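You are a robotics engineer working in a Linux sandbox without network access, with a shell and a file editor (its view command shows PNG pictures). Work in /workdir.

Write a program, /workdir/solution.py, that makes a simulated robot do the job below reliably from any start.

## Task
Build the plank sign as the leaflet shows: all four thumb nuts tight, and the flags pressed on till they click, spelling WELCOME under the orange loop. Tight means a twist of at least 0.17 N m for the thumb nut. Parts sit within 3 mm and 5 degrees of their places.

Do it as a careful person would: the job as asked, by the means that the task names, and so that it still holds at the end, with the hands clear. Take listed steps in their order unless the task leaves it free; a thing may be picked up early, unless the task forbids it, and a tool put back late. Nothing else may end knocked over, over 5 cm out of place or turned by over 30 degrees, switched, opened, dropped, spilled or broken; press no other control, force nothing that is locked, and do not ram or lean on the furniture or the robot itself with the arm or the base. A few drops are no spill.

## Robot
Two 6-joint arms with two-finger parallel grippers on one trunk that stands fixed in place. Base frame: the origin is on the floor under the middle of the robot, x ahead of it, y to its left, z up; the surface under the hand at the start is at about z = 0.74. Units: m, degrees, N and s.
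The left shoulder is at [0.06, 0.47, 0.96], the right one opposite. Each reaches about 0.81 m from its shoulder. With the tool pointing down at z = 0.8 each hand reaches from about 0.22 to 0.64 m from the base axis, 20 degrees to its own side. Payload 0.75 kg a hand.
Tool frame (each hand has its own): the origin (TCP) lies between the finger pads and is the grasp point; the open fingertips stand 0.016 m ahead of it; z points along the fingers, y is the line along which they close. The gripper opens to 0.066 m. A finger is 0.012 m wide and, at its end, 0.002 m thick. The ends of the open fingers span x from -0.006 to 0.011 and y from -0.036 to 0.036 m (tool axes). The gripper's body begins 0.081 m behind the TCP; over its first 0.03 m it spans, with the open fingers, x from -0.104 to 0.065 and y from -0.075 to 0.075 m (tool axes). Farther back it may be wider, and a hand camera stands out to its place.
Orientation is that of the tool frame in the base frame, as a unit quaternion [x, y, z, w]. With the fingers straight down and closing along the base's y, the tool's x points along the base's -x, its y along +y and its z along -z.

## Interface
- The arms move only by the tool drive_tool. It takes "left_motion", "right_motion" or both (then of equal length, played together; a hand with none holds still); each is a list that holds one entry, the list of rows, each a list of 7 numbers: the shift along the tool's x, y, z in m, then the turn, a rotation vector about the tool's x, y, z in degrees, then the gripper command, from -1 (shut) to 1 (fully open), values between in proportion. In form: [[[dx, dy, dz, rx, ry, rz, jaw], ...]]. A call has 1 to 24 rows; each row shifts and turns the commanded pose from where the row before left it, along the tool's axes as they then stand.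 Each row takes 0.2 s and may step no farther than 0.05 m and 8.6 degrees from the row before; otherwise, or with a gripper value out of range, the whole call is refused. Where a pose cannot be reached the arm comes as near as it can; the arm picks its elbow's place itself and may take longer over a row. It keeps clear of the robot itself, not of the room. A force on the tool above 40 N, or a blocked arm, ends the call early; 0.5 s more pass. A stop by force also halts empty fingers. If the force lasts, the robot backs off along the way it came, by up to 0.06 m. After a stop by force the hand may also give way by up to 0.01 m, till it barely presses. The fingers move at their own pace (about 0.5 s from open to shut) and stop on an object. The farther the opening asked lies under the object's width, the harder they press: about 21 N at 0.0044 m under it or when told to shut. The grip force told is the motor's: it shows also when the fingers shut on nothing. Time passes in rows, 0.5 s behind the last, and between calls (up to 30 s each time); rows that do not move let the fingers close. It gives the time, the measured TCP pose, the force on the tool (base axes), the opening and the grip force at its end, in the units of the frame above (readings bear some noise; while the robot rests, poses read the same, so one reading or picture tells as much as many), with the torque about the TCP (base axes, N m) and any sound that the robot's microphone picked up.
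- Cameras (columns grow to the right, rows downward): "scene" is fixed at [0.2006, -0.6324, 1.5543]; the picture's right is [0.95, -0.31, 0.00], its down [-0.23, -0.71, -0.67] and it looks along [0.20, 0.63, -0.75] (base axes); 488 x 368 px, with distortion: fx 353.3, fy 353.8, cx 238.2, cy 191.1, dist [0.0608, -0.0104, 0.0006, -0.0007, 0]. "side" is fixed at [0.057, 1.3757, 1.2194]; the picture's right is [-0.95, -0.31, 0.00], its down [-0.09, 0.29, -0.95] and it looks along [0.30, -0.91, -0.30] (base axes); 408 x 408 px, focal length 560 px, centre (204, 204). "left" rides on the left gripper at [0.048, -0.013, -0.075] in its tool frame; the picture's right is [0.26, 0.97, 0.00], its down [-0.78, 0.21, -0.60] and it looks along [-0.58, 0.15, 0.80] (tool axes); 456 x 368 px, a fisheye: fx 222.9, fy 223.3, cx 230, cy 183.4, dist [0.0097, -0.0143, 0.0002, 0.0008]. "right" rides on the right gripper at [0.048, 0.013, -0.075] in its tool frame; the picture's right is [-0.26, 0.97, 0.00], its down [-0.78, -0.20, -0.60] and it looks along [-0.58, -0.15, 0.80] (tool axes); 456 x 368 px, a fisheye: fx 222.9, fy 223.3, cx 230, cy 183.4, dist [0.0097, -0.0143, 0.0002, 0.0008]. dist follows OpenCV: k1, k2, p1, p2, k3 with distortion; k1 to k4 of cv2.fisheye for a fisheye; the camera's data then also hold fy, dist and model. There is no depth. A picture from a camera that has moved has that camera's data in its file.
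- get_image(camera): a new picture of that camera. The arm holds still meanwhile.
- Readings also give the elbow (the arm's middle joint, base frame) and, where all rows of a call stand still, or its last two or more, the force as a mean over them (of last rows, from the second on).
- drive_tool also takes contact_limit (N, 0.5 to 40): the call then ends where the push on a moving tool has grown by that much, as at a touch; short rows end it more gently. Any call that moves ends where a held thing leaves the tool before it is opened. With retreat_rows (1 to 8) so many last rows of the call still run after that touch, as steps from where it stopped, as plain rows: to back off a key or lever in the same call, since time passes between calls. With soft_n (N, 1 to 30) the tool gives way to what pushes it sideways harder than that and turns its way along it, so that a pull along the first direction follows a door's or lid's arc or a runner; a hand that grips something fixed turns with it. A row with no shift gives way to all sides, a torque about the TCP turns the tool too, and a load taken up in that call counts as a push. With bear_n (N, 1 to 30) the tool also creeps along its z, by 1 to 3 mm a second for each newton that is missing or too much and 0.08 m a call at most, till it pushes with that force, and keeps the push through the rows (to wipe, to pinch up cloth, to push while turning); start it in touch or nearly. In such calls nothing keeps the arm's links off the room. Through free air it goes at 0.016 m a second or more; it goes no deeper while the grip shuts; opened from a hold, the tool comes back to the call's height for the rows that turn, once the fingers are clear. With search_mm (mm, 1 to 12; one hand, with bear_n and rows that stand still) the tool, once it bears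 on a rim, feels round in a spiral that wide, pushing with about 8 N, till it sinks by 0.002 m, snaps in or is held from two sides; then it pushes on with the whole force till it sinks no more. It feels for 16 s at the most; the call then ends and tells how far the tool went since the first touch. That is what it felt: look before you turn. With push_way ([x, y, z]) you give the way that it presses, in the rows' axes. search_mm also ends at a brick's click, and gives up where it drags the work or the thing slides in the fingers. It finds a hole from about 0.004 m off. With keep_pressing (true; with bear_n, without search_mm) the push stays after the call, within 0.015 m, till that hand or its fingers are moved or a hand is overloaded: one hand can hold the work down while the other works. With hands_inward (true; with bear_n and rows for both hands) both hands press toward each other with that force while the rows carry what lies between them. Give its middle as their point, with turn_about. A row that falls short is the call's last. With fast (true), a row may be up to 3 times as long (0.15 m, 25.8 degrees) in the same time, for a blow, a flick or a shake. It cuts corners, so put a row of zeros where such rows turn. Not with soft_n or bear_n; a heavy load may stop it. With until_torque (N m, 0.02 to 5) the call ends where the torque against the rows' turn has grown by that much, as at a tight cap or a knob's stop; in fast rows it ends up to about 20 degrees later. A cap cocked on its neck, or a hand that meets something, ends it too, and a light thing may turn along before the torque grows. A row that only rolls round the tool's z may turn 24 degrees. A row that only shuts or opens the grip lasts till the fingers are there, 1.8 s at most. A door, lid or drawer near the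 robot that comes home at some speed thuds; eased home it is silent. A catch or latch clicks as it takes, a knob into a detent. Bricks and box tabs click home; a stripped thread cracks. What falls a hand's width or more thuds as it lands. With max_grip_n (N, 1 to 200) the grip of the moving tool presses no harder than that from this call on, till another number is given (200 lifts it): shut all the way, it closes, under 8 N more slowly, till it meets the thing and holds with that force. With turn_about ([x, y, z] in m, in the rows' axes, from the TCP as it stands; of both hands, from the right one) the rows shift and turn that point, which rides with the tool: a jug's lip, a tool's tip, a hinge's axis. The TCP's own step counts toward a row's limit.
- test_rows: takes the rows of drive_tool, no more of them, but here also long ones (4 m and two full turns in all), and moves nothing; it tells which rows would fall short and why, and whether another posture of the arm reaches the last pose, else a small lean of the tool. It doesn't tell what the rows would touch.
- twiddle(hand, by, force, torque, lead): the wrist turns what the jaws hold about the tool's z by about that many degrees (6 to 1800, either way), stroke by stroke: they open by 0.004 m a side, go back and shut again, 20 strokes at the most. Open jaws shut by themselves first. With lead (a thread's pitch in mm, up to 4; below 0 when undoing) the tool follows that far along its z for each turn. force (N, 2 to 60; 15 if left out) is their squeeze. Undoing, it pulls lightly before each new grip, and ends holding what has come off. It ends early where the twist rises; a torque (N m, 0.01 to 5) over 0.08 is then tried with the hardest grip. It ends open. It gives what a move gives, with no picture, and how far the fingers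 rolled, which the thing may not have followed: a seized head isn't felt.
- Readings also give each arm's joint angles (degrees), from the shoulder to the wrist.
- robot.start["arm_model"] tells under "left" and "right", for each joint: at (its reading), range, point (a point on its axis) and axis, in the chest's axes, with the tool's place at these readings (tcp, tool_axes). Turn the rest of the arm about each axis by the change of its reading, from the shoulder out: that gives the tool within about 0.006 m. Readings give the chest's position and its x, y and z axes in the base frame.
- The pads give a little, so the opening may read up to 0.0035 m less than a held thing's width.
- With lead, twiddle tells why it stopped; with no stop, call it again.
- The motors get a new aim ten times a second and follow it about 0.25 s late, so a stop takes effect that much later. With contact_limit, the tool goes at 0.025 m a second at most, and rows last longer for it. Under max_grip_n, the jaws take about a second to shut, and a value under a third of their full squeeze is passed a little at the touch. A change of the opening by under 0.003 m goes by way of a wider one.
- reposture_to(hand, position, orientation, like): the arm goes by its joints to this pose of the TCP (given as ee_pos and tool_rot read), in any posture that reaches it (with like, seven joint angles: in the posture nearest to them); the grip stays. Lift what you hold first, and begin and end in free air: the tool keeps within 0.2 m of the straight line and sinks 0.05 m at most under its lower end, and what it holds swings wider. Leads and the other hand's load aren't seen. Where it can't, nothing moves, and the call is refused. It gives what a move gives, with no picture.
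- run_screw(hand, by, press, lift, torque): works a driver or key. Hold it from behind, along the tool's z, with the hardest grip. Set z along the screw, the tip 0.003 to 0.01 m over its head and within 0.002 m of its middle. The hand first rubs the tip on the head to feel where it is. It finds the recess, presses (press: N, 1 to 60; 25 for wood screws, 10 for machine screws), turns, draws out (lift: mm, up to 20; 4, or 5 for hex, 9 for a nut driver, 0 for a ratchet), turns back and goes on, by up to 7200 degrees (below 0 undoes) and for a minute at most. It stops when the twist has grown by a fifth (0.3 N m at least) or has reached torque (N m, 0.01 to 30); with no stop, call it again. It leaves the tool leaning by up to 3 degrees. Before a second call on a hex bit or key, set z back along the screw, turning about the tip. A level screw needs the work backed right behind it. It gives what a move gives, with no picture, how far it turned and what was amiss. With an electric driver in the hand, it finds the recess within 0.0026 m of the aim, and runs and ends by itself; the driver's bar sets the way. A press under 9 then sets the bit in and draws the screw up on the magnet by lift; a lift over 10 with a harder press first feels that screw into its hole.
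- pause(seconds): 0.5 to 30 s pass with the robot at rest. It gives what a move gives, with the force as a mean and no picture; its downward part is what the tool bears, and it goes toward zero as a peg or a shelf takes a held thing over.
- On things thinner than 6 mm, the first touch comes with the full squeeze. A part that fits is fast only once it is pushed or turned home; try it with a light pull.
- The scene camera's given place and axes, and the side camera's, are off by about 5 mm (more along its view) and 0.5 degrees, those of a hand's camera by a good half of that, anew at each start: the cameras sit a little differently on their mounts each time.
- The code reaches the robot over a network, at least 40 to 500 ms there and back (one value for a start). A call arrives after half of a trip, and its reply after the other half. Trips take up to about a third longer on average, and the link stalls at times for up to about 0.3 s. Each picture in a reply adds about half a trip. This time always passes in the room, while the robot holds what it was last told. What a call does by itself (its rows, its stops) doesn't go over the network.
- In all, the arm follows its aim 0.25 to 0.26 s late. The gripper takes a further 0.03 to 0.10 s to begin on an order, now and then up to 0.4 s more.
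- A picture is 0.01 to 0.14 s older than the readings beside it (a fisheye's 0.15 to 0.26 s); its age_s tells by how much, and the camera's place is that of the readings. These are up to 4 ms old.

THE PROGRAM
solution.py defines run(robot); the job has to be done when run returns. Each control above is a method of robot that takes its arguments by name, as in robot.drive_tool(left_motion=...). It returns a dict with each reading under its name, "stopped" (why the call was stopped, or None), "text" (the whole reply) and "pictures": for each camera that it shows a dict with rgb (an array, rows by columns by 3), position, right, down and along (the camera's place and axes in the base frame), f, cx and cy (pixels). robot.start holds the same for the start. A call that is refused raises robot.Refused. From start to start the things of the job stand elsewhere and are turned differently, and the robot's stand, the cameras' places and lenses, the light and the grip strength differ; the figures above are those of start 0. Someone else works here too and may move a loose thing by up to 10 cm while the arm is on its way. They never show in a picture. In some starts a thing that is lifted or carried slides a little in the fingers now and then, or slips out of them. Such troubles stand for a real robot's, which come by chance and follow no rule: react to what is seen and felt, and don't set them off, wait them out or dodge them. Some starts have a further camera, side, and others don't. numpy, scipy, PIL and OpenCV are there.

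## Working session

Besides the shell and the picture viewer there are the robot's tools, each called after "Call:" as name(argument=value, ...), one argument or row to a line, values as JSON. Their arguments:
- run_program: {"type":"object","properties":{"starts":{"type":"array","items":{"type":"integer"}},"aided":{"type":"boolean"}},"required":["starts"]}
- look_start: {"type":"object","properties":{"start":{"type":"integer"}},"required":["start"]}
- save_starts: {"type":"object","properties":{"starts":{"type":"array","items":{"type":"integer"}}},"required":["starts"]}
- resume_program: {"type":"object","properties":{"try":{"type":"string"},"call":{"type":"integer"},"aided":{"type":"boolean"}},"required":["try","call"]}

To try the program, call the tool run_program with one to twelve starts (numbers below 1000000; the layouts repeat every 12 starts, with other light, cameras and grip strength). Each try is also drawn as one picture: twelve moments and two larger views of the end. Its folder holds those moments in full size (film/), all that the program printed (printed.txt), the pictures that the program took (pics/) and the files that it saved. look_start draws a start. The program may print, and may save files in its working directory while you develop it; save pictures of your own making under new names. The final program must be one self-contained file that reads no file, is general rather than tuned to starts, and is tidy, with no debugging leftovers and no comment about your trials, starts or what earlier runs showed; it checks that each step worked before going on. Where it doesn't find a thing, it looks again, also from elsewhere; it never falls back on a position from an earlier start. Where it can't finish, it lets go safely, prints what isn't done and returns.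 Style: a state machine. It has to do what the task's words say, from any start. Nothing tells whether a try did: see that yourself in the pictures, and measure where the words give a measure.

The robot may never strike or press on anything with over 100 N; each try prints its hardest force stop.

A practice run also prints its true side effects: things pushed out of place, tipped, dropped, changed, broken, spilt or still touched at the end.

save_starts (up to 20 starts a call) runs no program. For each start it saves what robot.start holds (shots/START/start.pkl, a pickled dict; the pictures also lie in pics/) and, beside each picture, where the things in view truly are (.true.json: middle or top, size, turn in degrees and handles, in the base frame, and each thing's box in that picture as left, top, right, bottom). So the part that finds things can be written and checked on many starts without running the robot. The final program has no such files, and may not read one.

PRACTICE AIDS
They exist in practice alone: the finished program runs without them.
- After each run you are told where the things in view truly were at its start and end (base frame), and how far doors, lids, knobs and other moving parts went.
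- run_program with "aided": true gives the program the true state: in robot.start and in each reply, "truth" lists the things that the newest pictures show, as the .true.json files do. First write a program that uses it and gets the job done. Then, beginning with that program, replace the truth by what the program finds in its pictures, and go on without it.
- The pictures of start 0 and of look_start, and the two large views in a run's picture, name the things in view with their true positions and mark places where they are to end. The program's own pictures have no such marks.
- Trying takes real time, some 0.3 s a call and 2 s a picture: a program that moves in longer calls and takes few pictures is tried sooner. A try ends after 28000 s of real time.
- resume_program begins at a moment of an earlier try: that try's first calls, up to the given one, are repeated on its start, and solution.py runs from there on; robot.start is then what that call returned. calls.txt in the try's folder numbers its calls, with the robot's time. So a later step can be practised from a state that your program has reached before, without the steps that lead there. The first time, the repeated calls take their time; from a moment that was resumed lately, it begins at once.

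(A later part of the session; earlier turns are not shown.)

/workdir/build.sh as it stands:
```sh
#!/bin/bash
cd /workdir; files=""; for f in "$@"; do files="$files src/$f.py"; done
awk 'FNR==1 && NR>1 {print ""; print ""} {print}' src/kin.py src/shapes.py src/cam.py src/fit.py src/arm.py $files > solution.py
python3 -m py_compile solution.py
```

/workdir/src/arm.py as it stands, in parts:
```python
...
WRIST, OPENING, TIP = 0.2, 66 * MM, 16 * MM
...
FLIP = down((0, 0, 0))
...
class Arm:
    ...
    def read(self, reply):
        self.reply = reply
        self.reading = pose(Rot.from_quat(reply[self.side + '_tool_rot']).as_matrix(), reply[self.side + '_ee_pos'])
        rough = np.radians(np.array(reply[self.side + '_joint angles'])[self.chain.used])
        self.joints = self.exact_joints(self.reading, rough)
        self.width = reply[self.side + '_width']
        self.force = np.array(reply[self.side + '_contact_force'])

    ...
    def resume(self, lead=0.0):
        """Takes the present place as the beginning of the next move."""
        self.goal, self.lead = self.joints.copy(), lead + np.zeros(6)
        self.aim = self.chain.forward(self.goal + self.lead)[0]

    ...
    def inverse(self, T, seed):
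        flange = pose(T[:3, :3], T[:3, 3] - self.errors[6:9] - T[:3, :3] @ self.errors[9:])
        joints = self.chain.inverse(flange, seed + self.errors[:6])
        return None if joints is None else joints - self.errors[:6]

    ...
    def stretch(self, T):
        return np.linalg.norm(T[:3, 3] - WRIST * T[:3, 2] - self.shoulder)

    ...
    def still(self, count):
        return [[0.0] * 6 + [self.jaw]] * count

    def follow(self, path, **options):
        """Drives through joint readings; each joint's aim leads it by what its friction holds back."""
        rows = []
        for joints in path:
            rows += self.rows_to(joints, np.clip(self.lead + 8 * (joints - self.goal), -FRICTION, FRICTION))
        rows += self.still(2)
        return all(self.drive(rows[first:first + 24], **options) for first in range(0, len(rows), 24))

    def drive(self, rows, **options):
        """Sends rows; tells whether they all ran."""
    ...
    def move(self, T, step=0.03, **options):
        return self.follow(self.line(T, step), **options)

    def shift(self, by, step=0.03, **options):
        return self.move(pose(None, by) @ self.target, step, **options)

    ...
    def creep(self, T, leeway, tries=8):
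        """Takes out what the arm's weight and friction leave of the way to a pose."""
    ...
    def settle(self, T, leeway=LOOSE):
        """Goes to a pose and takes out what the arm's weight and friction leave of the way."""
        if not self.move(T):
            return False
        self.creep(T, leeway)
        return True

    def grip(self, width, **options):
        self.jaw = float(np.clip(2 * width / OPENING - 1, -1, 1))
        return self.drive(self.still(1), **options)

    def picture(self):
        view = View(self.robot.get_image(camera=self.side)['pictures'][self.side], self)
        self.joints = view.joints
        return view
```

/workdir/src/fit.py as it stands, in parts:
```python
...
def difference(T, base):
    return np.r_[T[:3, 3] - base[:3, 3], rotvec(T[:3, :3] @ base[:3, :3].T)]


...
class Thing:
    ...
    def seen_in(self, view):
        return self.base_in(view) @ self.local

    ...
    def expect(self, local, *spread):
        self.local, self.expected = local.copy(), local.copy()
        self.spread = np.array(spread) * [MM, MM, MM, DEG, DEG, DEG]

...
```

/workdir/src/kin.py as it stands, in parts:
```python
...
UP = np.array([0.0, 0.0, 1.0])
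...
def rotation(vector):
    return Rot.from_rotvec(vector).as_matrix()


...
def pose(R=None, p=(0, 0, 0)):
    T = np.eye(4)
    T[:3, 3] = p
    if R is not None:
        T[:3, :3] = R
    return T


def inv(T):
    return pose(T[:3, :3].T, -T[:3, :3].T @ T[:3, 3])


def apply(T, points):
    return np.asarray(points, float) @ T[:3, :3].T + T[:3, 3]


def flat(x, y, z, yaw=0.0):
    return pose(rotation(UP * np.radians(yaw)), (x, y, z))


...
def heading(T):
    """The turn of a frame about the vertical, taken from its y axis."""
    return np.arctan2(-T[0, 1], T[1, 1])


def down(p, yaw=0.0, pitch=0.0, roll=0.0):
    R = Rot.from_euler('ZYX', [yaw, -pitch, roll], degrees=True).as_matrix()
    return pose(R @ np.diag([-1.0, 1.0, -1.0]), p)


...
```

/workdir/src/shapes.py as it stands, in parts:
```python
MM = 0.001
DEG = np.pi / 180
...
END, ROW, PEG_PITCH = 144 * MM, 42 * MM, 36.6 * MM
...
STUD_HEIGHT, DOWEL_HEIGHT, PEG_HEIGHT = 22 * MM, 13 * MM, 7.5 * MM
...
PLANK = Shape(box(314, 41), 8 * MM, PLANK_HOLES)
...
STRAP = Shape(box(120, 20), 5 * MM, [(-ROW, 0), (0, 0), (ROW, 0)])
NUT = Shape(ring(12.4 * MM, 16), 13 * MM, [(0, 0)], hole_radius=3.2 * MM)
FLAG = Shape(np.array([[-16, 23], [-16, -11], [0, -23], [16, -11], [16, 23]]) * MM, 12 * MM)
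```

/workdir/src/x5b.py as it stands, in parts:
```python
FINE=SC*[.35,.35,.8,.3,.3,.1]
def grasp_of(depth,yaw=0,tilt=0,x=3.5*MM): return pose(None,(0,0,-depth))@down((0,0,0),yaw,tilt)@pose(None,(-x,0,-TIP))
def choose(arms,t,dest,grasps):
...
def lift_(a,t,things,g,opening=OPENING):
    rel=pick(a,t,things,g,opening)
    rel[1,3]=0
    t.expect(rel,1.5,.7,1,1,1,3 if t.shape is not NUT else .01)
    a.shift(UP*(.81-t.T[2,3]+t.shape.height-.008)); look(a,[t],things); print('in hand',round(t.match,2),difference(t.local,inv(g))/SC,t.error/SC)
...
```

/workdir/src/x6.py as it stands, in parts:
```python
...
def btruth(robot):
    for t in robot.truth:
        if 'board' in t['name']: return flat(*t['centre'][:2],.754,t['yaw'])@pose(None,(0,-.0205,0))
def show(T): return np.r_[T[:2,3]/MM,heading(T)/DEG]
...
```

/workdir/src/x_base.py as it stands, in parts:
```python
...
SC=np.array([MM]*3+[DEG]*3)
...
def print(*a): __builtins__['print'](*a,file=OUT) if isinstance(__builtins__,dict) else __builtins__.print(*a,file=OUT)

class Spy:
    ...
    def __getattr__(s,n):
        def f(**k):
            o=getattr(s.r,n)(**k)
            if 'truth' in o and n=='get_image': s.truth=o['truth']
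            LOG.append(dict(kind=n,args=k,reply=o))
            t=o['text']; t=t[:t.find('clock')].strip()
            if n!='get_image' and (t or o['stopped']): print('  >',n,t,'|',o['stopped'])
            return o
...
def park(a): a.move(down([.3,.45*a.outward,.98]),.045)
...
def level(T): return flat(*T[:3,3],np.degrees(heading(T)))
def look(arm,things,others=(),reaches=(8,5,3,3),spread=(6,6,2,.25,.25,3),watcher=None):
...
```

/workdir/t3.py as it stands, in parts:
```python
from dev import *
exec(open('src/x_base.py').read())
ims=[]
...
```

```bash
cd /workdir; cat > src/x8.py <<'E'
def ends(B,t,v,seat):
    rel=inv(B.T)@t.seen_in(v)
    return [(apply(rel,[*h,0])-apply(seat,[*h,0]))/MM for h in (t.shape.holes or [(0,0)])]
def tr(robot,name):
    return [(t['foot_top_z']) for t in robot.truth if t['name']==name]
def wiggle(a,depth,radius,yaw,rows,period=6):
    T0=a.target; path=[]; q=a.goal
    for k in range(1,rows+1):
        ph=2*np.pi*k/period; env=min(1,k/3,(rows-k)/2)*(0.65+0.35*np.cos(ph/2.7))
        tilt=env*radius/(WRIST+TIP)*np.array([np.cos(ph),np.sin(ph),0])
        T=pose(None,-UP*depth*k/rows)@T0@pose(None,(0,0,-WRIST))@pose(rotation(tilt+UP*yaw*min(1,(rows-k)/2)*np.sin(ph*.73)))@pose(None,(0,0,WRIST))
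        q=a.inverse(T,q); path.append(q)
    return a.follow(path)
def align(a,t,B,things,seat,h,watcher=None,lee=FINE,first=True):
    mounted=[p for p in things if p.parent is B]
    want=lambda h: level(B.T)@pose(None,UP*h)@seat@inv(t.local)
    if first: a.move(want(.81-(B.T@seat)[2,3]+t.shape.height-.008)); look(a,[B,t]+mounted,things,(14,8,4,3),watcher=watcher)
    a.move(want(h+.003))
    for i in range(4):
        v=look(a,[B,t]+mounted,things,watcher=watcher); e=np.array(ends(B,t,v,seat))
        G=B.T@pose(None,UP*h)@seat@inv(t.local)
        if i==3 or (np.linalg.norm(e[:,:2],axis=1).max()<1.0 and np.abs(e[:,2]-h/MM).max()<2.5): break
        a.creep(G,lee*1.3)
    a.resume(a.lead)
    return e
def rest(robot,L,R,things,N,B):
    name,y,top='purple plank',ROW,STUD_HEIGHT
    P=N[name]; seat=flat(0,y,8*MM); g=grasp_of(6*MM,180); P.local=P.local@flat(0,0,0,180)
    W=B.T@seat@pose(None,(-.245,0,0)); R.jaw=-.9
    R.move(down([W[0,3]+.015,W[1,3],.85],0,0))
    lift_(L,P,things,g); first=True; E=P.local.copy()
    for k in range(12):
        P.expected=E; P.spread=SC*[1.5,.5,.7,1,6,1]
        e0=align(L,P,B,things,seat,top+.005,R,first=first); first=False
        S=k%3; L.shift(-UP*(e0[:,2].min()-23.5)*MM,.0015); z0=tr(robot,name)
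        if S==0: wiggle(L,.011,2.2*MM,.6*DEG,44)
        if S==1: wiggle(L,.011,3.5*MM,1.2*DEG,66,8)
        if S==2: L.shift(-UP*.005,.0015); L.drive(L.still(3),bear_n=4,search_mm=7); L.resume()
        v=look(L,[B,P],things,(14,10,6,4,3),watcher=R); e=np.array(ends(B,P,v,seat))
        print('S',S,'from',*e0,'to',*e,tr(robot,name),L.force,round(B.match,2),round(P.match,2),difference(P.local,E)/SC,show(btruth(robot)))
        L.shift(UP*(top+.012-e[:,2].mean()*MM),.004); look(L,[B,P],things,(14,10,6,4,3),watcher=R)
E
./build.sh x_base x5b x6 x8
```

```text
(no output)
```

Call:
run_program(
  starts=[5,17],
  aided=true,
)

```text
start 5: the program ran to its end; ended at 570 s after 436 calls; force stops 0; side effects: we top is still touched; picture: runs/016_start5/film.png
truly, at the start (base frame, m): sign backing board middle [0.481, 0.051, 0.758], turned 43.0 degrees; purple plank middle [0.473, 0.361, 0.76], turned 5.0 degrees; black plank middle [0.475, 0.43, 0.764], turned 5.0 degrees; green plank middle [0.479, 0.293, 0.76], turned 5.0 degrees; end strap middle [0.386, 0.483, 0.758], turned -85.0 degrees; end strap middle [0.545, 0.499, 0.758], turned -85.0 degrees; thumb nut middle [0.375, -0.347, 0.75], turned -66.0 degrees; thumb nut middle [0.556, -0.319, 0.75], turned -139.0 degrees; thumb nut middle [0.317, -0.22, 0.75], turned -58.0 degrees; thumb nut middle [0.397, -0.184, 0.75], turned 9.0 degrees; orange letter flag middle [0.446, -0.464, 0.746], turned -48.0 degrees; cream letter flag middle [0.45, -0.341, 0.75], turned -168.0 degrees; purple letter flag middle [0.468, -0.185, 0.75], turned 10.0 degrees; green letter flag middle [0.264, -0.157, 0.746], turned -154.0 degrees; yellow letter flag middle [0.483, -0.277, 0.75], turned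 -93.0 degrees; pink letter flag middle [0.304, -0.395, 0.746], turned -104.0 degrees
truly, at the end (base frame, m): sign backing board middle [0.319, 0.084, 0.758], turned 85.0 degrees; purple plank middle [0.3, 0.086, 0.78], turned -94.0 degrees; black plank middle [0.475, 0.43, 0.764], turned 5.0 degrees; green plank middle [0.479, 0.293, 0.76], turned 5.0 degrees; end strap middle [0.386, 0.483, 0.758], turned -85.0 degrees; end strap middle [0.545, 0.499, 0.758], turned -85.0 degrees; thumb nut middle [0.375, -0.347, 0.75], turned -66.0 degrees; thumb nut middle [0.556, -0.319, 0.75], turned -139.0 degrees; thumb nut middle [0.317, -0.22, 0.75], turned -58.0 degrees; thumb nut middle [0.397, -0.184, 0.75], turned 9.0 degrees; orange letter flag middle [0.446, -0.464, 0.746], turned -48.0 degrees; cream letter flag middle [0.45, -0.341, 0.75], turned -168.0 degrees; purple letter flag middle [0.468, -0.185, 0.75], turned 10.0 degrees; green letter flag middle [0.264, -0.157, 0.746], turned -154.0 degrees; yellow letter flag middle [0.483, -0.277, 0.75], turned -93.0 degrees; pink letter flag middle [0.304, -0.395, 0.746], turned -104.0 degrees

start 17: the program ran to its end; ended at 526 s after 435 calls; force stops 0; side effects: we top is still touched; picture: runs/016_start17/film.png
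truly, at the start (base frame, m): sign backing board middle [0.481, 0.051, 0.758], turned 43.0 degrees; purple plank middle [0.473, 0.361, 0.76], turned 5.0 degrees; black plank middle [0.475, 0.43, 0.764], turned 5.0 degrees; green plank middle [0.479, 0.293, 0.76], turned 5.0 degrees; end strap middle [0.386, 0.483, 0.758], turned -85.0 degrees; end strap middle [0.545, 0.499, 0.758], turned -85.0 degrees; thumb nut middle [0.375, -0.347, 0.75], turned -66.0 degrees; thumb nut middle [0.556, -0.319, 0.75], turned -139.0 degrees; thumb nut middle [0.317, -0.22, 0.75], turned -58.0 degrees; thumb nut middle [0.397, -0.184, 0.75], turned 9.0 degrees; orange letter flag middle [0.446, -0.464, 0.746], turned -48.0 degrees; cream letter flag middle [0.45, -0.341, 0.75], turned -168.0 degrees; purple letter flag middle [0.468, -0.185, 0.75], turned 10.0 degrees; green letter flag middle [0.264, -0.157, 0.746], turned -154.0 degrees; yellow letter flag middle [0.483, -0.277, 0.75], turned -93.0 degrees; pink letter flag middle [0.304, -0.395, 0.746], turned -104.0 degrees
truly, at the end (base frame, m): sign backing board middle [0.316, 0.083, 0.758], turned 84.0 degrees; purple plank middle [0.295, 0.086, 0.787], turned -95.0 degrees; black plank middle [0.475, 0.43, 0.764], turned 5.0 degrees; green plank middle [0.479, 0.293, 0.76], turned 5.0 degrees; end strap middle [0.386, 0.483, 0.758], turned -85.0 degrees; end strap middle [0.545, 0.499, 0.758], turned -85.0 degrees; thumb nut middle [0.375, -0.347, 0.75], turned -66.0 degrees; thumb nut middle [0.556, -0.319, 0.75], turned -139.0 degrees; thumb nut middle [0.317, -0.22, 0.75], turned -58.0 degrees; thumb nut middle [0.397, -0.184, 0.75], turned 9.0 degrees; orange letter flag middle [0.446, -0.464, 0.746], turned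 -48.0 degrees; cream letter flag middle [0.45, -0.341, 0.75], turned -168.0 degrees; purple letter flag middle [0.468, -0.185, 0.75], turned 10.0 degrees; green letter flag middle [0.264, -0.157, 0.746], turned -154.0 degrees; yellow letter flag middle [0.483, -0.277, 0.75], turned -93.0 degrees; pink letter flag middle [0.304, -0.395, 0.746], turned -104.0 degrees
```

```bash
cd /workdir; for r in runs/016_*; do cat $r/out.txt | tail -n +26 | cut -c1-250; done
```

```text
in hand 1.0 [-1.64  0.18 -0.34 -0.28 -0.24  0.  ] [0.74 0.05 0.15 0.65 0.1  0.03]
S 0 from [ 0.79 -0.57 25.9 ] [ 0.79 -0.72 26.65] to [-1.68 -0.07  4.2 ] [-2.41 -2.25 24.52] [[0.756, 0.786]] [-2.9  3.7  3.1] 0.82 0.97 [ 0.38  0.01 -0.33  1.2   4.08  0.12] [339.42  67.21  85.  ]
S 1 from [-1.21 -1.45 27.89] [-1.22 -0.33 27.58] to [-0.49  0.31 11.17] [-0.52  3.89 12.58] [[0.763, 0.773]] [-2.6  6.1  2.8] 0.78 0.97 [-0.89  0.01 -0.08  0.8   4.31  0.38] [340.42  65.21  85.  ]
  > drive_tool  | stopped in row 3 (left hand): it sank and bears again, or is held from two sides; the commanded pose is now the measured one
S 2 from [ 0.39 -0.74 26.8 ] [ 0.39 -0.35 28.27] to [-0.89  0.99  0.41] [-0.9   2.55  1.33] [[0.754, 0.763]] [-0.5  2.3 -1.8] 0.82 0.93 [ 1.52  0.08 -0.56  1.05  3.66  0.46] [337.45  65.57  86.  ]
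S 0 from [-0.01 -0.3  26.71] [-0.01 -0.23 26.07] to [-1.29  2.06 14.03] [-1.31  4.07 16.98] [[0.767, 0.777]] [-2.5  3.5  2.3] 0.83 0.97 [ 0.76  0.03 -0.33  0.48  3.66  0.46] [335.45  67.57  86.  ]
S 1 from [-2.06 -0.46 27.35] [-2.08  2.5  28.35] to [-6.96 -7.14 24.14] [-7.1   1.52 26.65] [[0.776, 0.785]] [ 0.1 -0.4 19.2] 0.91 0.95 [-0.58 -0.01 -1.33  0.94  5.18  0.06] [336.45  66.57  86.  ]
  > drive_tool  | stopped in row 3 (left hand): it sank and bears again, or is held from two sides; the commanded pose is now the measured one
S 2 from [-1.25  0.45 26.73] [-1.25  1.49 27.37] to [ 0.25 -0.13  1.28] [0.22 3.01 2.94] [[0.755, 0.764]] [-1.2  1.   0.9] 0.86 0.98 [-0.67  0.02 -1.65  0.61  5.95  0.1 ] [336.42  70.21  85.  ]
S 0 from [ 0.22  0.19 28.54] [ 0.2  -2.56 25.98] to [-0.4   2.23  8.25] [-0.68  2.12 20.92] [[0.761, 0.782]] [-3.1  6.2  3.3] 0.87 0.98 [-0.17  0.05 -1.77  0.98  8.43 -0.07] [336.42  71.21  85.  ]
S 1 from [ 0.2  -0.6  25.57] [ 0.2   0.05 24.83] to [0.37 2.06 9.02] [ 0.34  3.99 12.55] [[0.762, 0.772]] [-2.6  4.4  3.6] 0.86 0.95 [-0.07  0.02 -1.77  0.63  8.36 -0.11] [335.45  71.57  86.  ]
S 2 from [ 0.33 -1.46 29.43] [ 0.32 -0.15 28.37] to [1.6  5.28 2.32] [1.58 2.8  4.05] [[0.755, 0.765]] [-7.4  9.1 13.9] 0.85 0.94 [-1.45  0.01 -1.54  0.53  9.35 -0.05] [335.45  70.57  86.  ]
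S 0 from [-0.94 -0.   28.07] [-0.94 -0.13 26.6 ] to [-4.71 -3.6  23.64] [-4.71 -2.29 24.22] [[0.776, 0.784]] [-2.2  3.9 18. ] 0.89 0.97 [ 0.64  0.02 -2.05  0.36 10.44  0.05] [336.42  78.21  85.  ]
S 1 from [-0.17 -1.59 26.37] [-0.17 -1.55 26.13] to [-5.6  -6.52 24.06] [-5.61 -4.58 24.81] [[0.776, 0.784]] [-1.5  2.3 15.4] 0.87 0.97 [ 0.17  0.06 -3.16  0.8  11.43  0.29] [336.42  78.21  85.  ]
  > drive_tool  | stopped in row 3 (left hand): it sank and bears again, or is held from two sides; the commanded pose is now the measured one
S 2 from [-0.62 -0.05 27.63] [-0.63 -0.07 25.8 ] to [ 3.7  -1.99 24.15] [2.84 0.16 2.04] [[0.754, 0.785]] [-1.4  2.1  1.7] 0.86 0.97 [-0.47  0.04 -3.56  0.26  9.18  0.24] [336.42  80.21  85.  ]
in hand 0.98 [-1.94  0.38 -0.39 -0.38  0.2   0.1 ] [0.77 0.05 0.15 0.67 0.1  0.03]
S 0 from [-1.7  -1.29 26.62] [-1.7  -1.58 26.04] to [-3.21 -2.81 23.02] [-3.21 -2.64 24.16] [[0.776, 0.784]] [-1.5  2.2 15.2] 0.87 0.99 [1.44 0.05 1.83 2.2  1.02 0.34] [340.47  66.93  87.  ]
S 1 from [-0.73 -0.63 28.22] [-0.73 -1.01 27.86] to [-0.18  2.    7.64] [-0.29  2.78 15.53] [[0.76, 0.776]] [-2.  2.  4.] 0.89 0.99 [1.27 0.06 1.7  1.47 2.7  0.24] [342.47  67.93  87.  ]
  > drive_tool  | stopped in row 3 (left hand): it sank and bears again, or is held from two sides; the commanded pose is now the measured one
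S 2 from [-0.49 -0.98 27.64] [-0.49 -0.84 27.72] to [-0.61  1.72  1.82] [-1.71 13.6  24.04] [[0.754, 0.786]] [-2.1  3.9  0.3] 0.86 0.98 [1.3  0.06 0.96 1.08 7.56 0.09] [340.45  68.57  86.  ]
S 0 from [-1.13 -0.63 28.76] [-1.13 -1.04 27.55] to [-0.88  1.05  7.85] [-1.28  1.99 23.  ] [[0.761, 0.784]] [-1.6  2.8  2.6] 0.9 1.0 [ 0.58  0.07  1.04  1.39 10.55  0.09] [340.45  68.57  86.  ]
S 1 from [-0.24 -0.55 27.11] [-0.24 -0.18 27.86] to [0.51 1.37 9.8 ] [ 0.48  3.76 13.54] [[0.763, 0.774]] [-2.3  4.9  3.5] 0.91 0.96 [ 0.75  0.04  1.03  1.07 11.1   0.13] [341.45  66.57  86.  ]
  > drive_tool  | stopped in row 3 (left hand): it sank and bears again, or is held from two sides; the commanded pose is now the measured one
S 2 from [-1.16 -1.25 28.32] [-1.16 -0.14 27.93] to [-1.03  4.1   1.08] [-1.03  3.9   2.55] [[0.754, 0.763]] [-0.1  1.   2.6] 0.76 0.96 [-1.39 -0.04  1.15  1.1  12.88  0.59] [339.45  69.57  86.  ]
S 0 from [ 0.33 -0.96 26.64] [ 0.32 -2.41 25.16] to [-3.55 -2.46 23.34] [-3.55 -2.51 24.43] [[0.776, 0.785]] [-2.9  3.3 16.2] 0.89 0.99 [ 1.6   0.01  0.4   0.97 13.76  0.77] [339.45  69.57  86.  ]
S 1 from [-0.96 -0.71 27.27] [-0.96 -1.15 25.74] to [-7.17 -3.06 23.69] [-7.17 -2.46 24.78] [[0.776, 0.785]] [ 0.3 -1.1 14.3] 0.9 0.96 [ 0.17 -0.04 -0.05  0.75 15.09  0.9 ] [339.45  69.57  86.  ]
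  > drive_tool  | stopped in row 3 (left hand): it sank and bears again, or is held from two sides; the commanded pose is now the measured one
S 2 from [-0.85 -0.09 28.93] [-0.86 -1.12 27.92] to [0.25 0.24 1.24] [0.21 2.34 5.87] [[0.754, 0.767]] [-1.9  2.   1.4] 0.84 0.97 [-1.5  -0.03 -0.47  0.89 15.13  0.54] [340.42  74.21  85.  ]
S 0 from [ 0.16  0.64 28.43] [ 0.16  0.49 27.86] to [0.07 0.51 9.46] [ 0.02  2.66 14.64] [[0.762, 0.775]] [0.2 0.1 3.7] 0.92 0.98 [-1.07  0.   -0.38  0.72 16.05  0.53] [340.42  75.21  85.  ]
S 1 from [-1.49 -2.23 26.69] [-1.5   0.38 27.25] to [-7.58 -5.18 23.57] [-7.58 -4.93 24.34] [[0.776, 0.784]] [-0.9  2.2 21.5] 0.9 0.98 [-1.22  0.02 -1.83  1.38 17.53  0.7 ] [340.42  76.21  85.  ]
S 2 from [-0.35 -1.55 24.82] [-0.35 -1.88 25.34] to [ 2.71 -2.37 23.8 ] [ 2.47  3.83 13.91] [[0.765, 0.785]] [-3.5  1.9  7.7] 0.91 0.99 [-2.52 -0.01 -2.61  0.93 15.77  0.67] [340.42  77.21  85.  ]
```

```bash
cd /workdir; python3 - <<'E'
s=open('src/x8.py').read()
s=s[:s.index("def align(")]
s+='''
def hover(a,t,B,seat,hs):
    H=np.array(t.shape.holes or [(0,0)]); span=H[-1,0]-H[0,0]
    tilt=(hs[0]-hs[-1])/span if span else 0
    G=level(B.T)@pose(None,UP*np.mean(hs))@seat@pose(rotation([0,tilt,0]))
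    if t.shape is NUT: G=G@flat(0,0,0,np.degrees(heading(inv(G)@t.T)))
    return G@inv(t.local)
def see(a,t,B,things,seat,W,reaches=(10,6,4,3)):
    v=look(a,[B,t]+[p for p in things if p.parent is B],things,reaches,watcher=W)
    return np.array(ends(B,t,v,seat))[[0,-1]]
def centre(a,t,B,things,seat,hs,W,lee):
    for i in range(4):
        a.creep(hover(a,t,B,seat,hs),lee*1.3); e=see(a,t,B,things,seat,W)
        if np.linalg.norm(e[:,:2],axis=1).max()<1.2 and np.abs(e[:,2]-np.array(hs)/MM).max()<2.5: break
    return e
def thread_on(robot,a,t,B,things,seat,tip,W=None,lee=FINE,mm=7,bear=4):
    t.expected=t.local.copy(); t.spread=SC*[1.5,.5,.7,1,6,1 if t.shape is not NUT else .01]
    h=.81-(B.T@seat)[2,3]+t.shape.height-.008
    a.move(hover(a,t,B,seat,[h,h])); see(a,t,B,things,seat,W,(14,8,4,3))
    a.move(hover(a,t,B,seat,[tip+.008]*2)); e=see(a,t,B,things,seat,W)
    for k in range(8):
        inn=e[:,2]<tip/MM-2
        if inn.all(): return e
        if inn.any():
            hs=np.where(inn,tip-.008,tip+.003); a.move(hover(a,t,B,seat,hs),.003); e0=centre(a,t,B,things,seat,hs,W,lee)
            wiggle(a,.008,3*MM,3*MM/t.shape.holes[-1][0],66,8)
        else:
            hs=[tip+.005]*2; a.move(hover(a,t,B,seat,hs),.003); e0=centre(a,t,B,things,seat,hs,W,lee)
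            f=a.force[2]; T0=a.tool
            a.shift(-UP*(e0[:,2].mean()*MM-tip+.002),.0015); print('   touch',a.force,difference(a.tool,T0)/SC); a.drive(a.still(3),bear_n=bear,search_mm=mm); a.resume(); print('   ',[x for x in a.reply['text'].split('\\n') if not x.startswith(('left_','right_','clock','chest'))][1:],difference(a.tool,T0)/SC)
        e=see(a,t,B,things,seat,W,(14,10,6,4,3))
        print('try',inn,'from',*e0,'to',*e,tr(robot,t.name),a.force,round(B.match,2),round(t.match,2),difference(t.local,t.expected)/SC)
        if t.shape in (NUT,FLAG): return e
def leave(a,t,B,things,seat,width):
    a.grip(width); t.parent=B; a.held=None; t.expect(seat,1,1,3,1,.5,2 if t.shape is not NUT else .01); t.mounted=True
    a.shift(UP*.045); a.grip(OPENING); mounted=[p for p in things if p.parent is B]
    look(a,[B]+mounted,things,(12,8,5,3)); print('placed',t.name,round(t.match,2),difference(t.local,seat)/SC); t.expect(t.local,.3,.3,.3,.1,.1,.3)
def rest(robot,L,R,things,N,B):
    for name,y,top in (('purple plank',ROW,STUD_HEIGHT),('black plank',0,DOWEL_HEIGHT),('green plank',-ROW,STUD_HEIGHT)):
        P=N[name]; seat=flat(0,y,8*MM); g=grasp_of(6*MM,0)
        if P.shape is PLANK: g=grasp_of(6*MM,180); P.local=P.local@flat(0,0,0,180)
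        W=B.T@seat@pose(None,(-.245,0,0)); R.jaw=-.9
        R.move(down([W[0,3]+.015,W[1,3],.85],0,0))
        lift_(L,P,things,g); e=thread_on(robot,L,P,B,things,seat,top,R)
        if e is None: return
        low=.001 if y>0 else .007
        if e[:,2].mean()*MM>low: L.move(hover(L,P,B,seat,[low,low]),.003)
        leave(L,P,B,things,seat,.05); print(tr(robot,name))
    park(R)
    straps=[t for t in things if t.shape is STRAP]
    for P,s in zip(straps,(1,-1)):
        seat=flat(s*END,0,13*MM,90); G=[grasp_of(4.5*MM,y) for y in (0,180)]
        a,g=choose([L],P,B.T@seat,G)
        if a is None:
            mid=flat(B.T[0,3]-.042,0,.754+.013,90)
            a,g=choose([L],P,mid,G); lift_(L,P,things,g,.04); L.move(pose(None,UP*.04)@mid@inv(P.local)); look(L,[B]+[p for p in things if p.parent is B],things)
            mid=flat(B.T[0,3]-.042,0,B.T[2,3]+.013,90); L.settle(pose(None,UP*.001)@mid@inv(P.local)); L.grip(.035); P.local=mid; P.parent=None; L.shift(UP*.06); park(L)
            a,g=choose([R],P,B.T@seat,G)
        lift_(a,P,things,g,.04); e=thread_on(robot,a,P,B,things,seat,.014,lee=SC*[.35,.35,.8,.4,.4,.3])
        if e is None: return
        a.move(hover(a,P,B,seat,[.001]*2),.003); leave(a,P,B,things,seat,.03); print(tr(robot,P.name))
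    park(L)
    nuts=sorted([t for t in things if t.shape is NUT],key=lambda t:R.stretch(t.T@FLIP))
    for P,k in zip(nuts,(1,-1)):
        seat=flat(-END,k*ROW,26*MM,-90); P.local=flat(*P.T[:3,3],0)
        a,g=R,grasp_of(10*MM,0,0,0)
        lift_(a,P,things,g,.045); thread_on(robot,a,P,B,things,seat,.009,lee=SC*[.3,.3,.8,.3,.3,3],mm=5)
        for n in range(3):
            T0=a.tool; r=robot.twiddle(hand=a.side,by=1800,force=15,torque=.22,lead=1.0); a.read(r); a.resume(); a.picture(); print('twiddled',r['text'].replace('\\n',' ; ')[-420:],difference(a.tool,T0)/SC,a.width,a.force,tr(robot,P.name),show(btruth(robot)))
            if 'tight' in r['text'] or 'rose' in r['text'] or r['stopped']: break
        leave(a,P,B,things,seat,.04)
    for name,k in (('orange letter flag',-3),('cream letter flag',-2),('purple letter flag',-1)):
        P=N[name]; seat=flat(k*PEG_PITCH,0,20*MM); a,g=choose([R],P,B.T@seat,[grasp_of(8*MM,y) for y in (90,-90)])
        if a is None: print('skip',name); continue
        lift_(a,P,things,g); thread_on(robot,a,P,B,things,seat,.0075,lee=SC*[.35,.35,.8,.4,.4,.6],mm=5,bear=15); a.shift(UP*.002)
        leave(a,P,B,things,seat,.056); print(tr(robot,name))
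    park(R); robot.get_image(camera='scene')
'''
open('src/x9.py','w').write(s)
s=open('src/x_base.py').read()
s=s.replace("t=o['text']; t=t[:t.find('clock')].strip()","t=' ; '.join(x for x in o['text'].split('\\n') if not x.startswith(('left_','right_','clock','chest','left joints','right joints')))")
open('src/x_base.py','w').write(s)
E
./build.sh x_base x5b x6 x9
```

```text
(no output)
```

Call:
run_program(
  starts=[5,17],
  aided=true,
)

```text
start 5: the program ran to its end; ended at 697 s after 466 calls; force stops 13, the hardest at 48 N; side effects: we back is still touched; we strap is still touched; picture: runs/017_start5/film.png
truly, at the start (base frame, m): sign backing board middle [0.481, 0.051, 0.758], turned 43.0 degrees; purple plank middle [0.473, 0.361, 0.76], turned 5.0 degrees; black plank middle [0.475, 0.43, 0.764], turned 5.0 degrees; green plank middle [0.479, 0.293, 0.76], turned 5.0 degrees; end strap middle [0.386, 0.483, 0.758], turned -85.0 degrees; end strap middle [0.545, 0.499, 0.758], turned -85.0 degrees; thumb nut middle [0.375, -0.347, 0.75], turned -66.0 degrees; thumb nut middle [0.556, -0.319, 0.75], turned -139.0 degrees; thumb nut middle [0.317, -0.22, 0.75], turned -58.0 degrees; thumb nut middle [0.397, -0.184, 0.75], turned 9.0 degrees; orange letter flag middle [0.446, -0.464, 0.746], turned -48.0 degrees; cream letter flag middle [0.45, -0.341, 0.75], turned -168.0 degrees; purple letter flag middle [0.468, -0.185, 0.75], turned 10.0 degrees; green letter flag middle [0.264, -0.157, 0.746], turned -154.0 degrees; yellow letter flag middle [0.483, -0.277, 0.75], turned -93.0 degrees; pink letter flag middle [0.304, -0.395, 0.746], turned -104.0 degrees
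truly, at the end (base frame, m): sign backing board middle [0.456, 0.237, 0.768], turned 0.0 degrees; purple plank middle [0.457, 0.258, 0.771], turned 180.0 degrees; black plank middle [0.282, 0.061, 0.748], turned -89.0 degrees; green plank middle [0.479, 0.239, 0.747], turned 1.0 degrees; end strap middle [0.347, 0.187, 0.762], turned 87.0 degrees; end strap middle [0.548, 0.504, 0.758], turned -86.0 degrees; thumb nut middle [0.375, -0.347, 0.75], turned -66.0 degrees; thumb nut middle [0.556, -0.319, 0.75], turned -139.0 degrees; thumb nut middle [0.317, -0.22, 0.75], turned -58.0 degrees; thumb nut middle [0.397, -0.184, 0.75], turned 9.0 degrees; orange letter flag middle [0.446, -0.464, 0.746], turned -48.0 degrees; cream letter flag middle [0.45, -0.341, 0.75], turned -168.0 degrees; purple letter flag middle [0.468, -0.185, 0.75], turned 10.0 degrees; green letter flag middle [0.264, -0.157, 0.746], turned -154.0 degrees; yellow letter flag middle [0.483, -0.277, 0.75], turned -93.0 degrees; pink letter flag middle [0.304, -0.395, 0.746], turned -104.0 degrees

start 17: the program crashed; ended at 629 s after 445 calls; force stops 2, the hardest at 47 N; side effects: none; picture: runs/017_start17/film.png
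truly, at the start (base frame, m): sign backing board middle [0.481, 0.051, 0.758], turned 43.0 degrees; purple plank middle [0.473, 0.361, 0.76], turned 5.0 degrees; black plank middle [0.475, 0.43, 0.764], turned 5.0 degrees; green plank middle [0.479, 0.293, 0.76], turned 5.0 degrees; end strap middle [0.386, 0.483, 0.758], turned -85.0 degrees; end strap middle [0.545, 0.499, 0.758], turned -85.0 degrees; thumb nut middle [0.375, -0.347, 0.75], turned -66.0 degrees; thumb nut middle [0.556, -0.319, 0.75], turned -139.0 degrees; thumb nut middle [0.317, -0.22, 0.75], turned -58.0 degrees; thumb nut middle [0.397, -0.184, 0.75], turned 9.0 degrees; orange letter flag middle [0.446, -0.464, 0.746], turned -48.0 degrees; cream letter flag middle [0.45, -0.341, 0.75], turned -168.0 degrees; purple letter flag middle [0.468, -0.185, 0.75], turned 10.0 degrees; green letter flag middle [0.264, -0.157, 0.746], turned -154.0 degrees; yellow letter flag middle [0.483, -0.277, 0.75], turned -93.0 degrees; pink letter flag middle [0.304, -0.395, 0.746], turned -104.0 degrees
truly, at the end (base frame, m): sign backing board middle [0.417, 0.061, 0.758], turned -94.0 degrees; purple plank middle [0.438, 0.059, 0.758], turned 86.0 degrees; black plank middle [0.384, 0.055, 0.768], turned -98.0 degrees; green plank middle [0.482, 0.292, 0.76], turned 5.0 degrees; end strap middle [0.382, 0.233, 0.742], turned 89.0 degrees; end strap middle [0.302, 0.007, 0.742], turned -2.0 degrees; thumb nut middle [0.25, -0.047, 0.746], turned -132.0 degrees; thumb nut middle [0.556, -0.32, 0.75], turned -139.0 degrees; thumb nut middle [0.317, -0.221, 0.75], turned -58.0 degrees; thumb nut middle [0.397, -0.185, 0.75], turned 9.0 degrees; orange letter flag middle [0.446, -0.464, 0.746], turned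 -48.0 degrees; cream letter flag middle [0.451, -0.342, 0.75], turned -168.0 degrees; purple letter flag middle [0.467, -0.186, 0.75], turned 10.0 degrees; green letter flag middle [0.264, -0.157, 0.746], turned -154.0 degrees; yellow letter flag middle [0.483, -0.278, 0.75], turned -93.0 degrees; pink letter flag middle [0.304, -0.395, 0.746], turned -104.0 degrees
Traceback (most recent call last):
  File "solution.py", line 828, in run
    try: go(robot)
         ~~^^^^^^^
  File "solution.py", line 901, in go
    rest(robot,L,R,things,N,B)
    ~~~~^^^^^^^^^^^^^^^^^^^^^^
  File "solution.py", line 987, in rest
    leave(a,P,B,things,seat,.04)
    ~~~~~^^^^^^^^^^^^^^^^^^^^^^^
  File "solution.py", line 952, in leave
    a.shift(UP*.045); a.grip(OPENING); mounted=[p for p in things if p.parent is B]
    ~~~~~~~^^^^^^^^^
  File "solution.py", line 650, in shift
    return self.move(pose(None, by) @ self.target, step, **options)
           ~~~~~~~~~^^^^^^^^^^^^^^^^^^^^^^^^^^^^^^^^^^^^^^^^^^^^^^^
  File "solution.py", line 647, in move
    return self.follow(self.line(T, step), **options)
                       ~~~~~~~~~^^^^^^^^^
  File "solution.py", line 604, in line
    raise Trouble(f'the {self.side} hand does not reach {T[:3, 3].round(3)}')
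<run_path>.Trouble: the right hand does not reach [ 0.25 -0.04  0.81]
```

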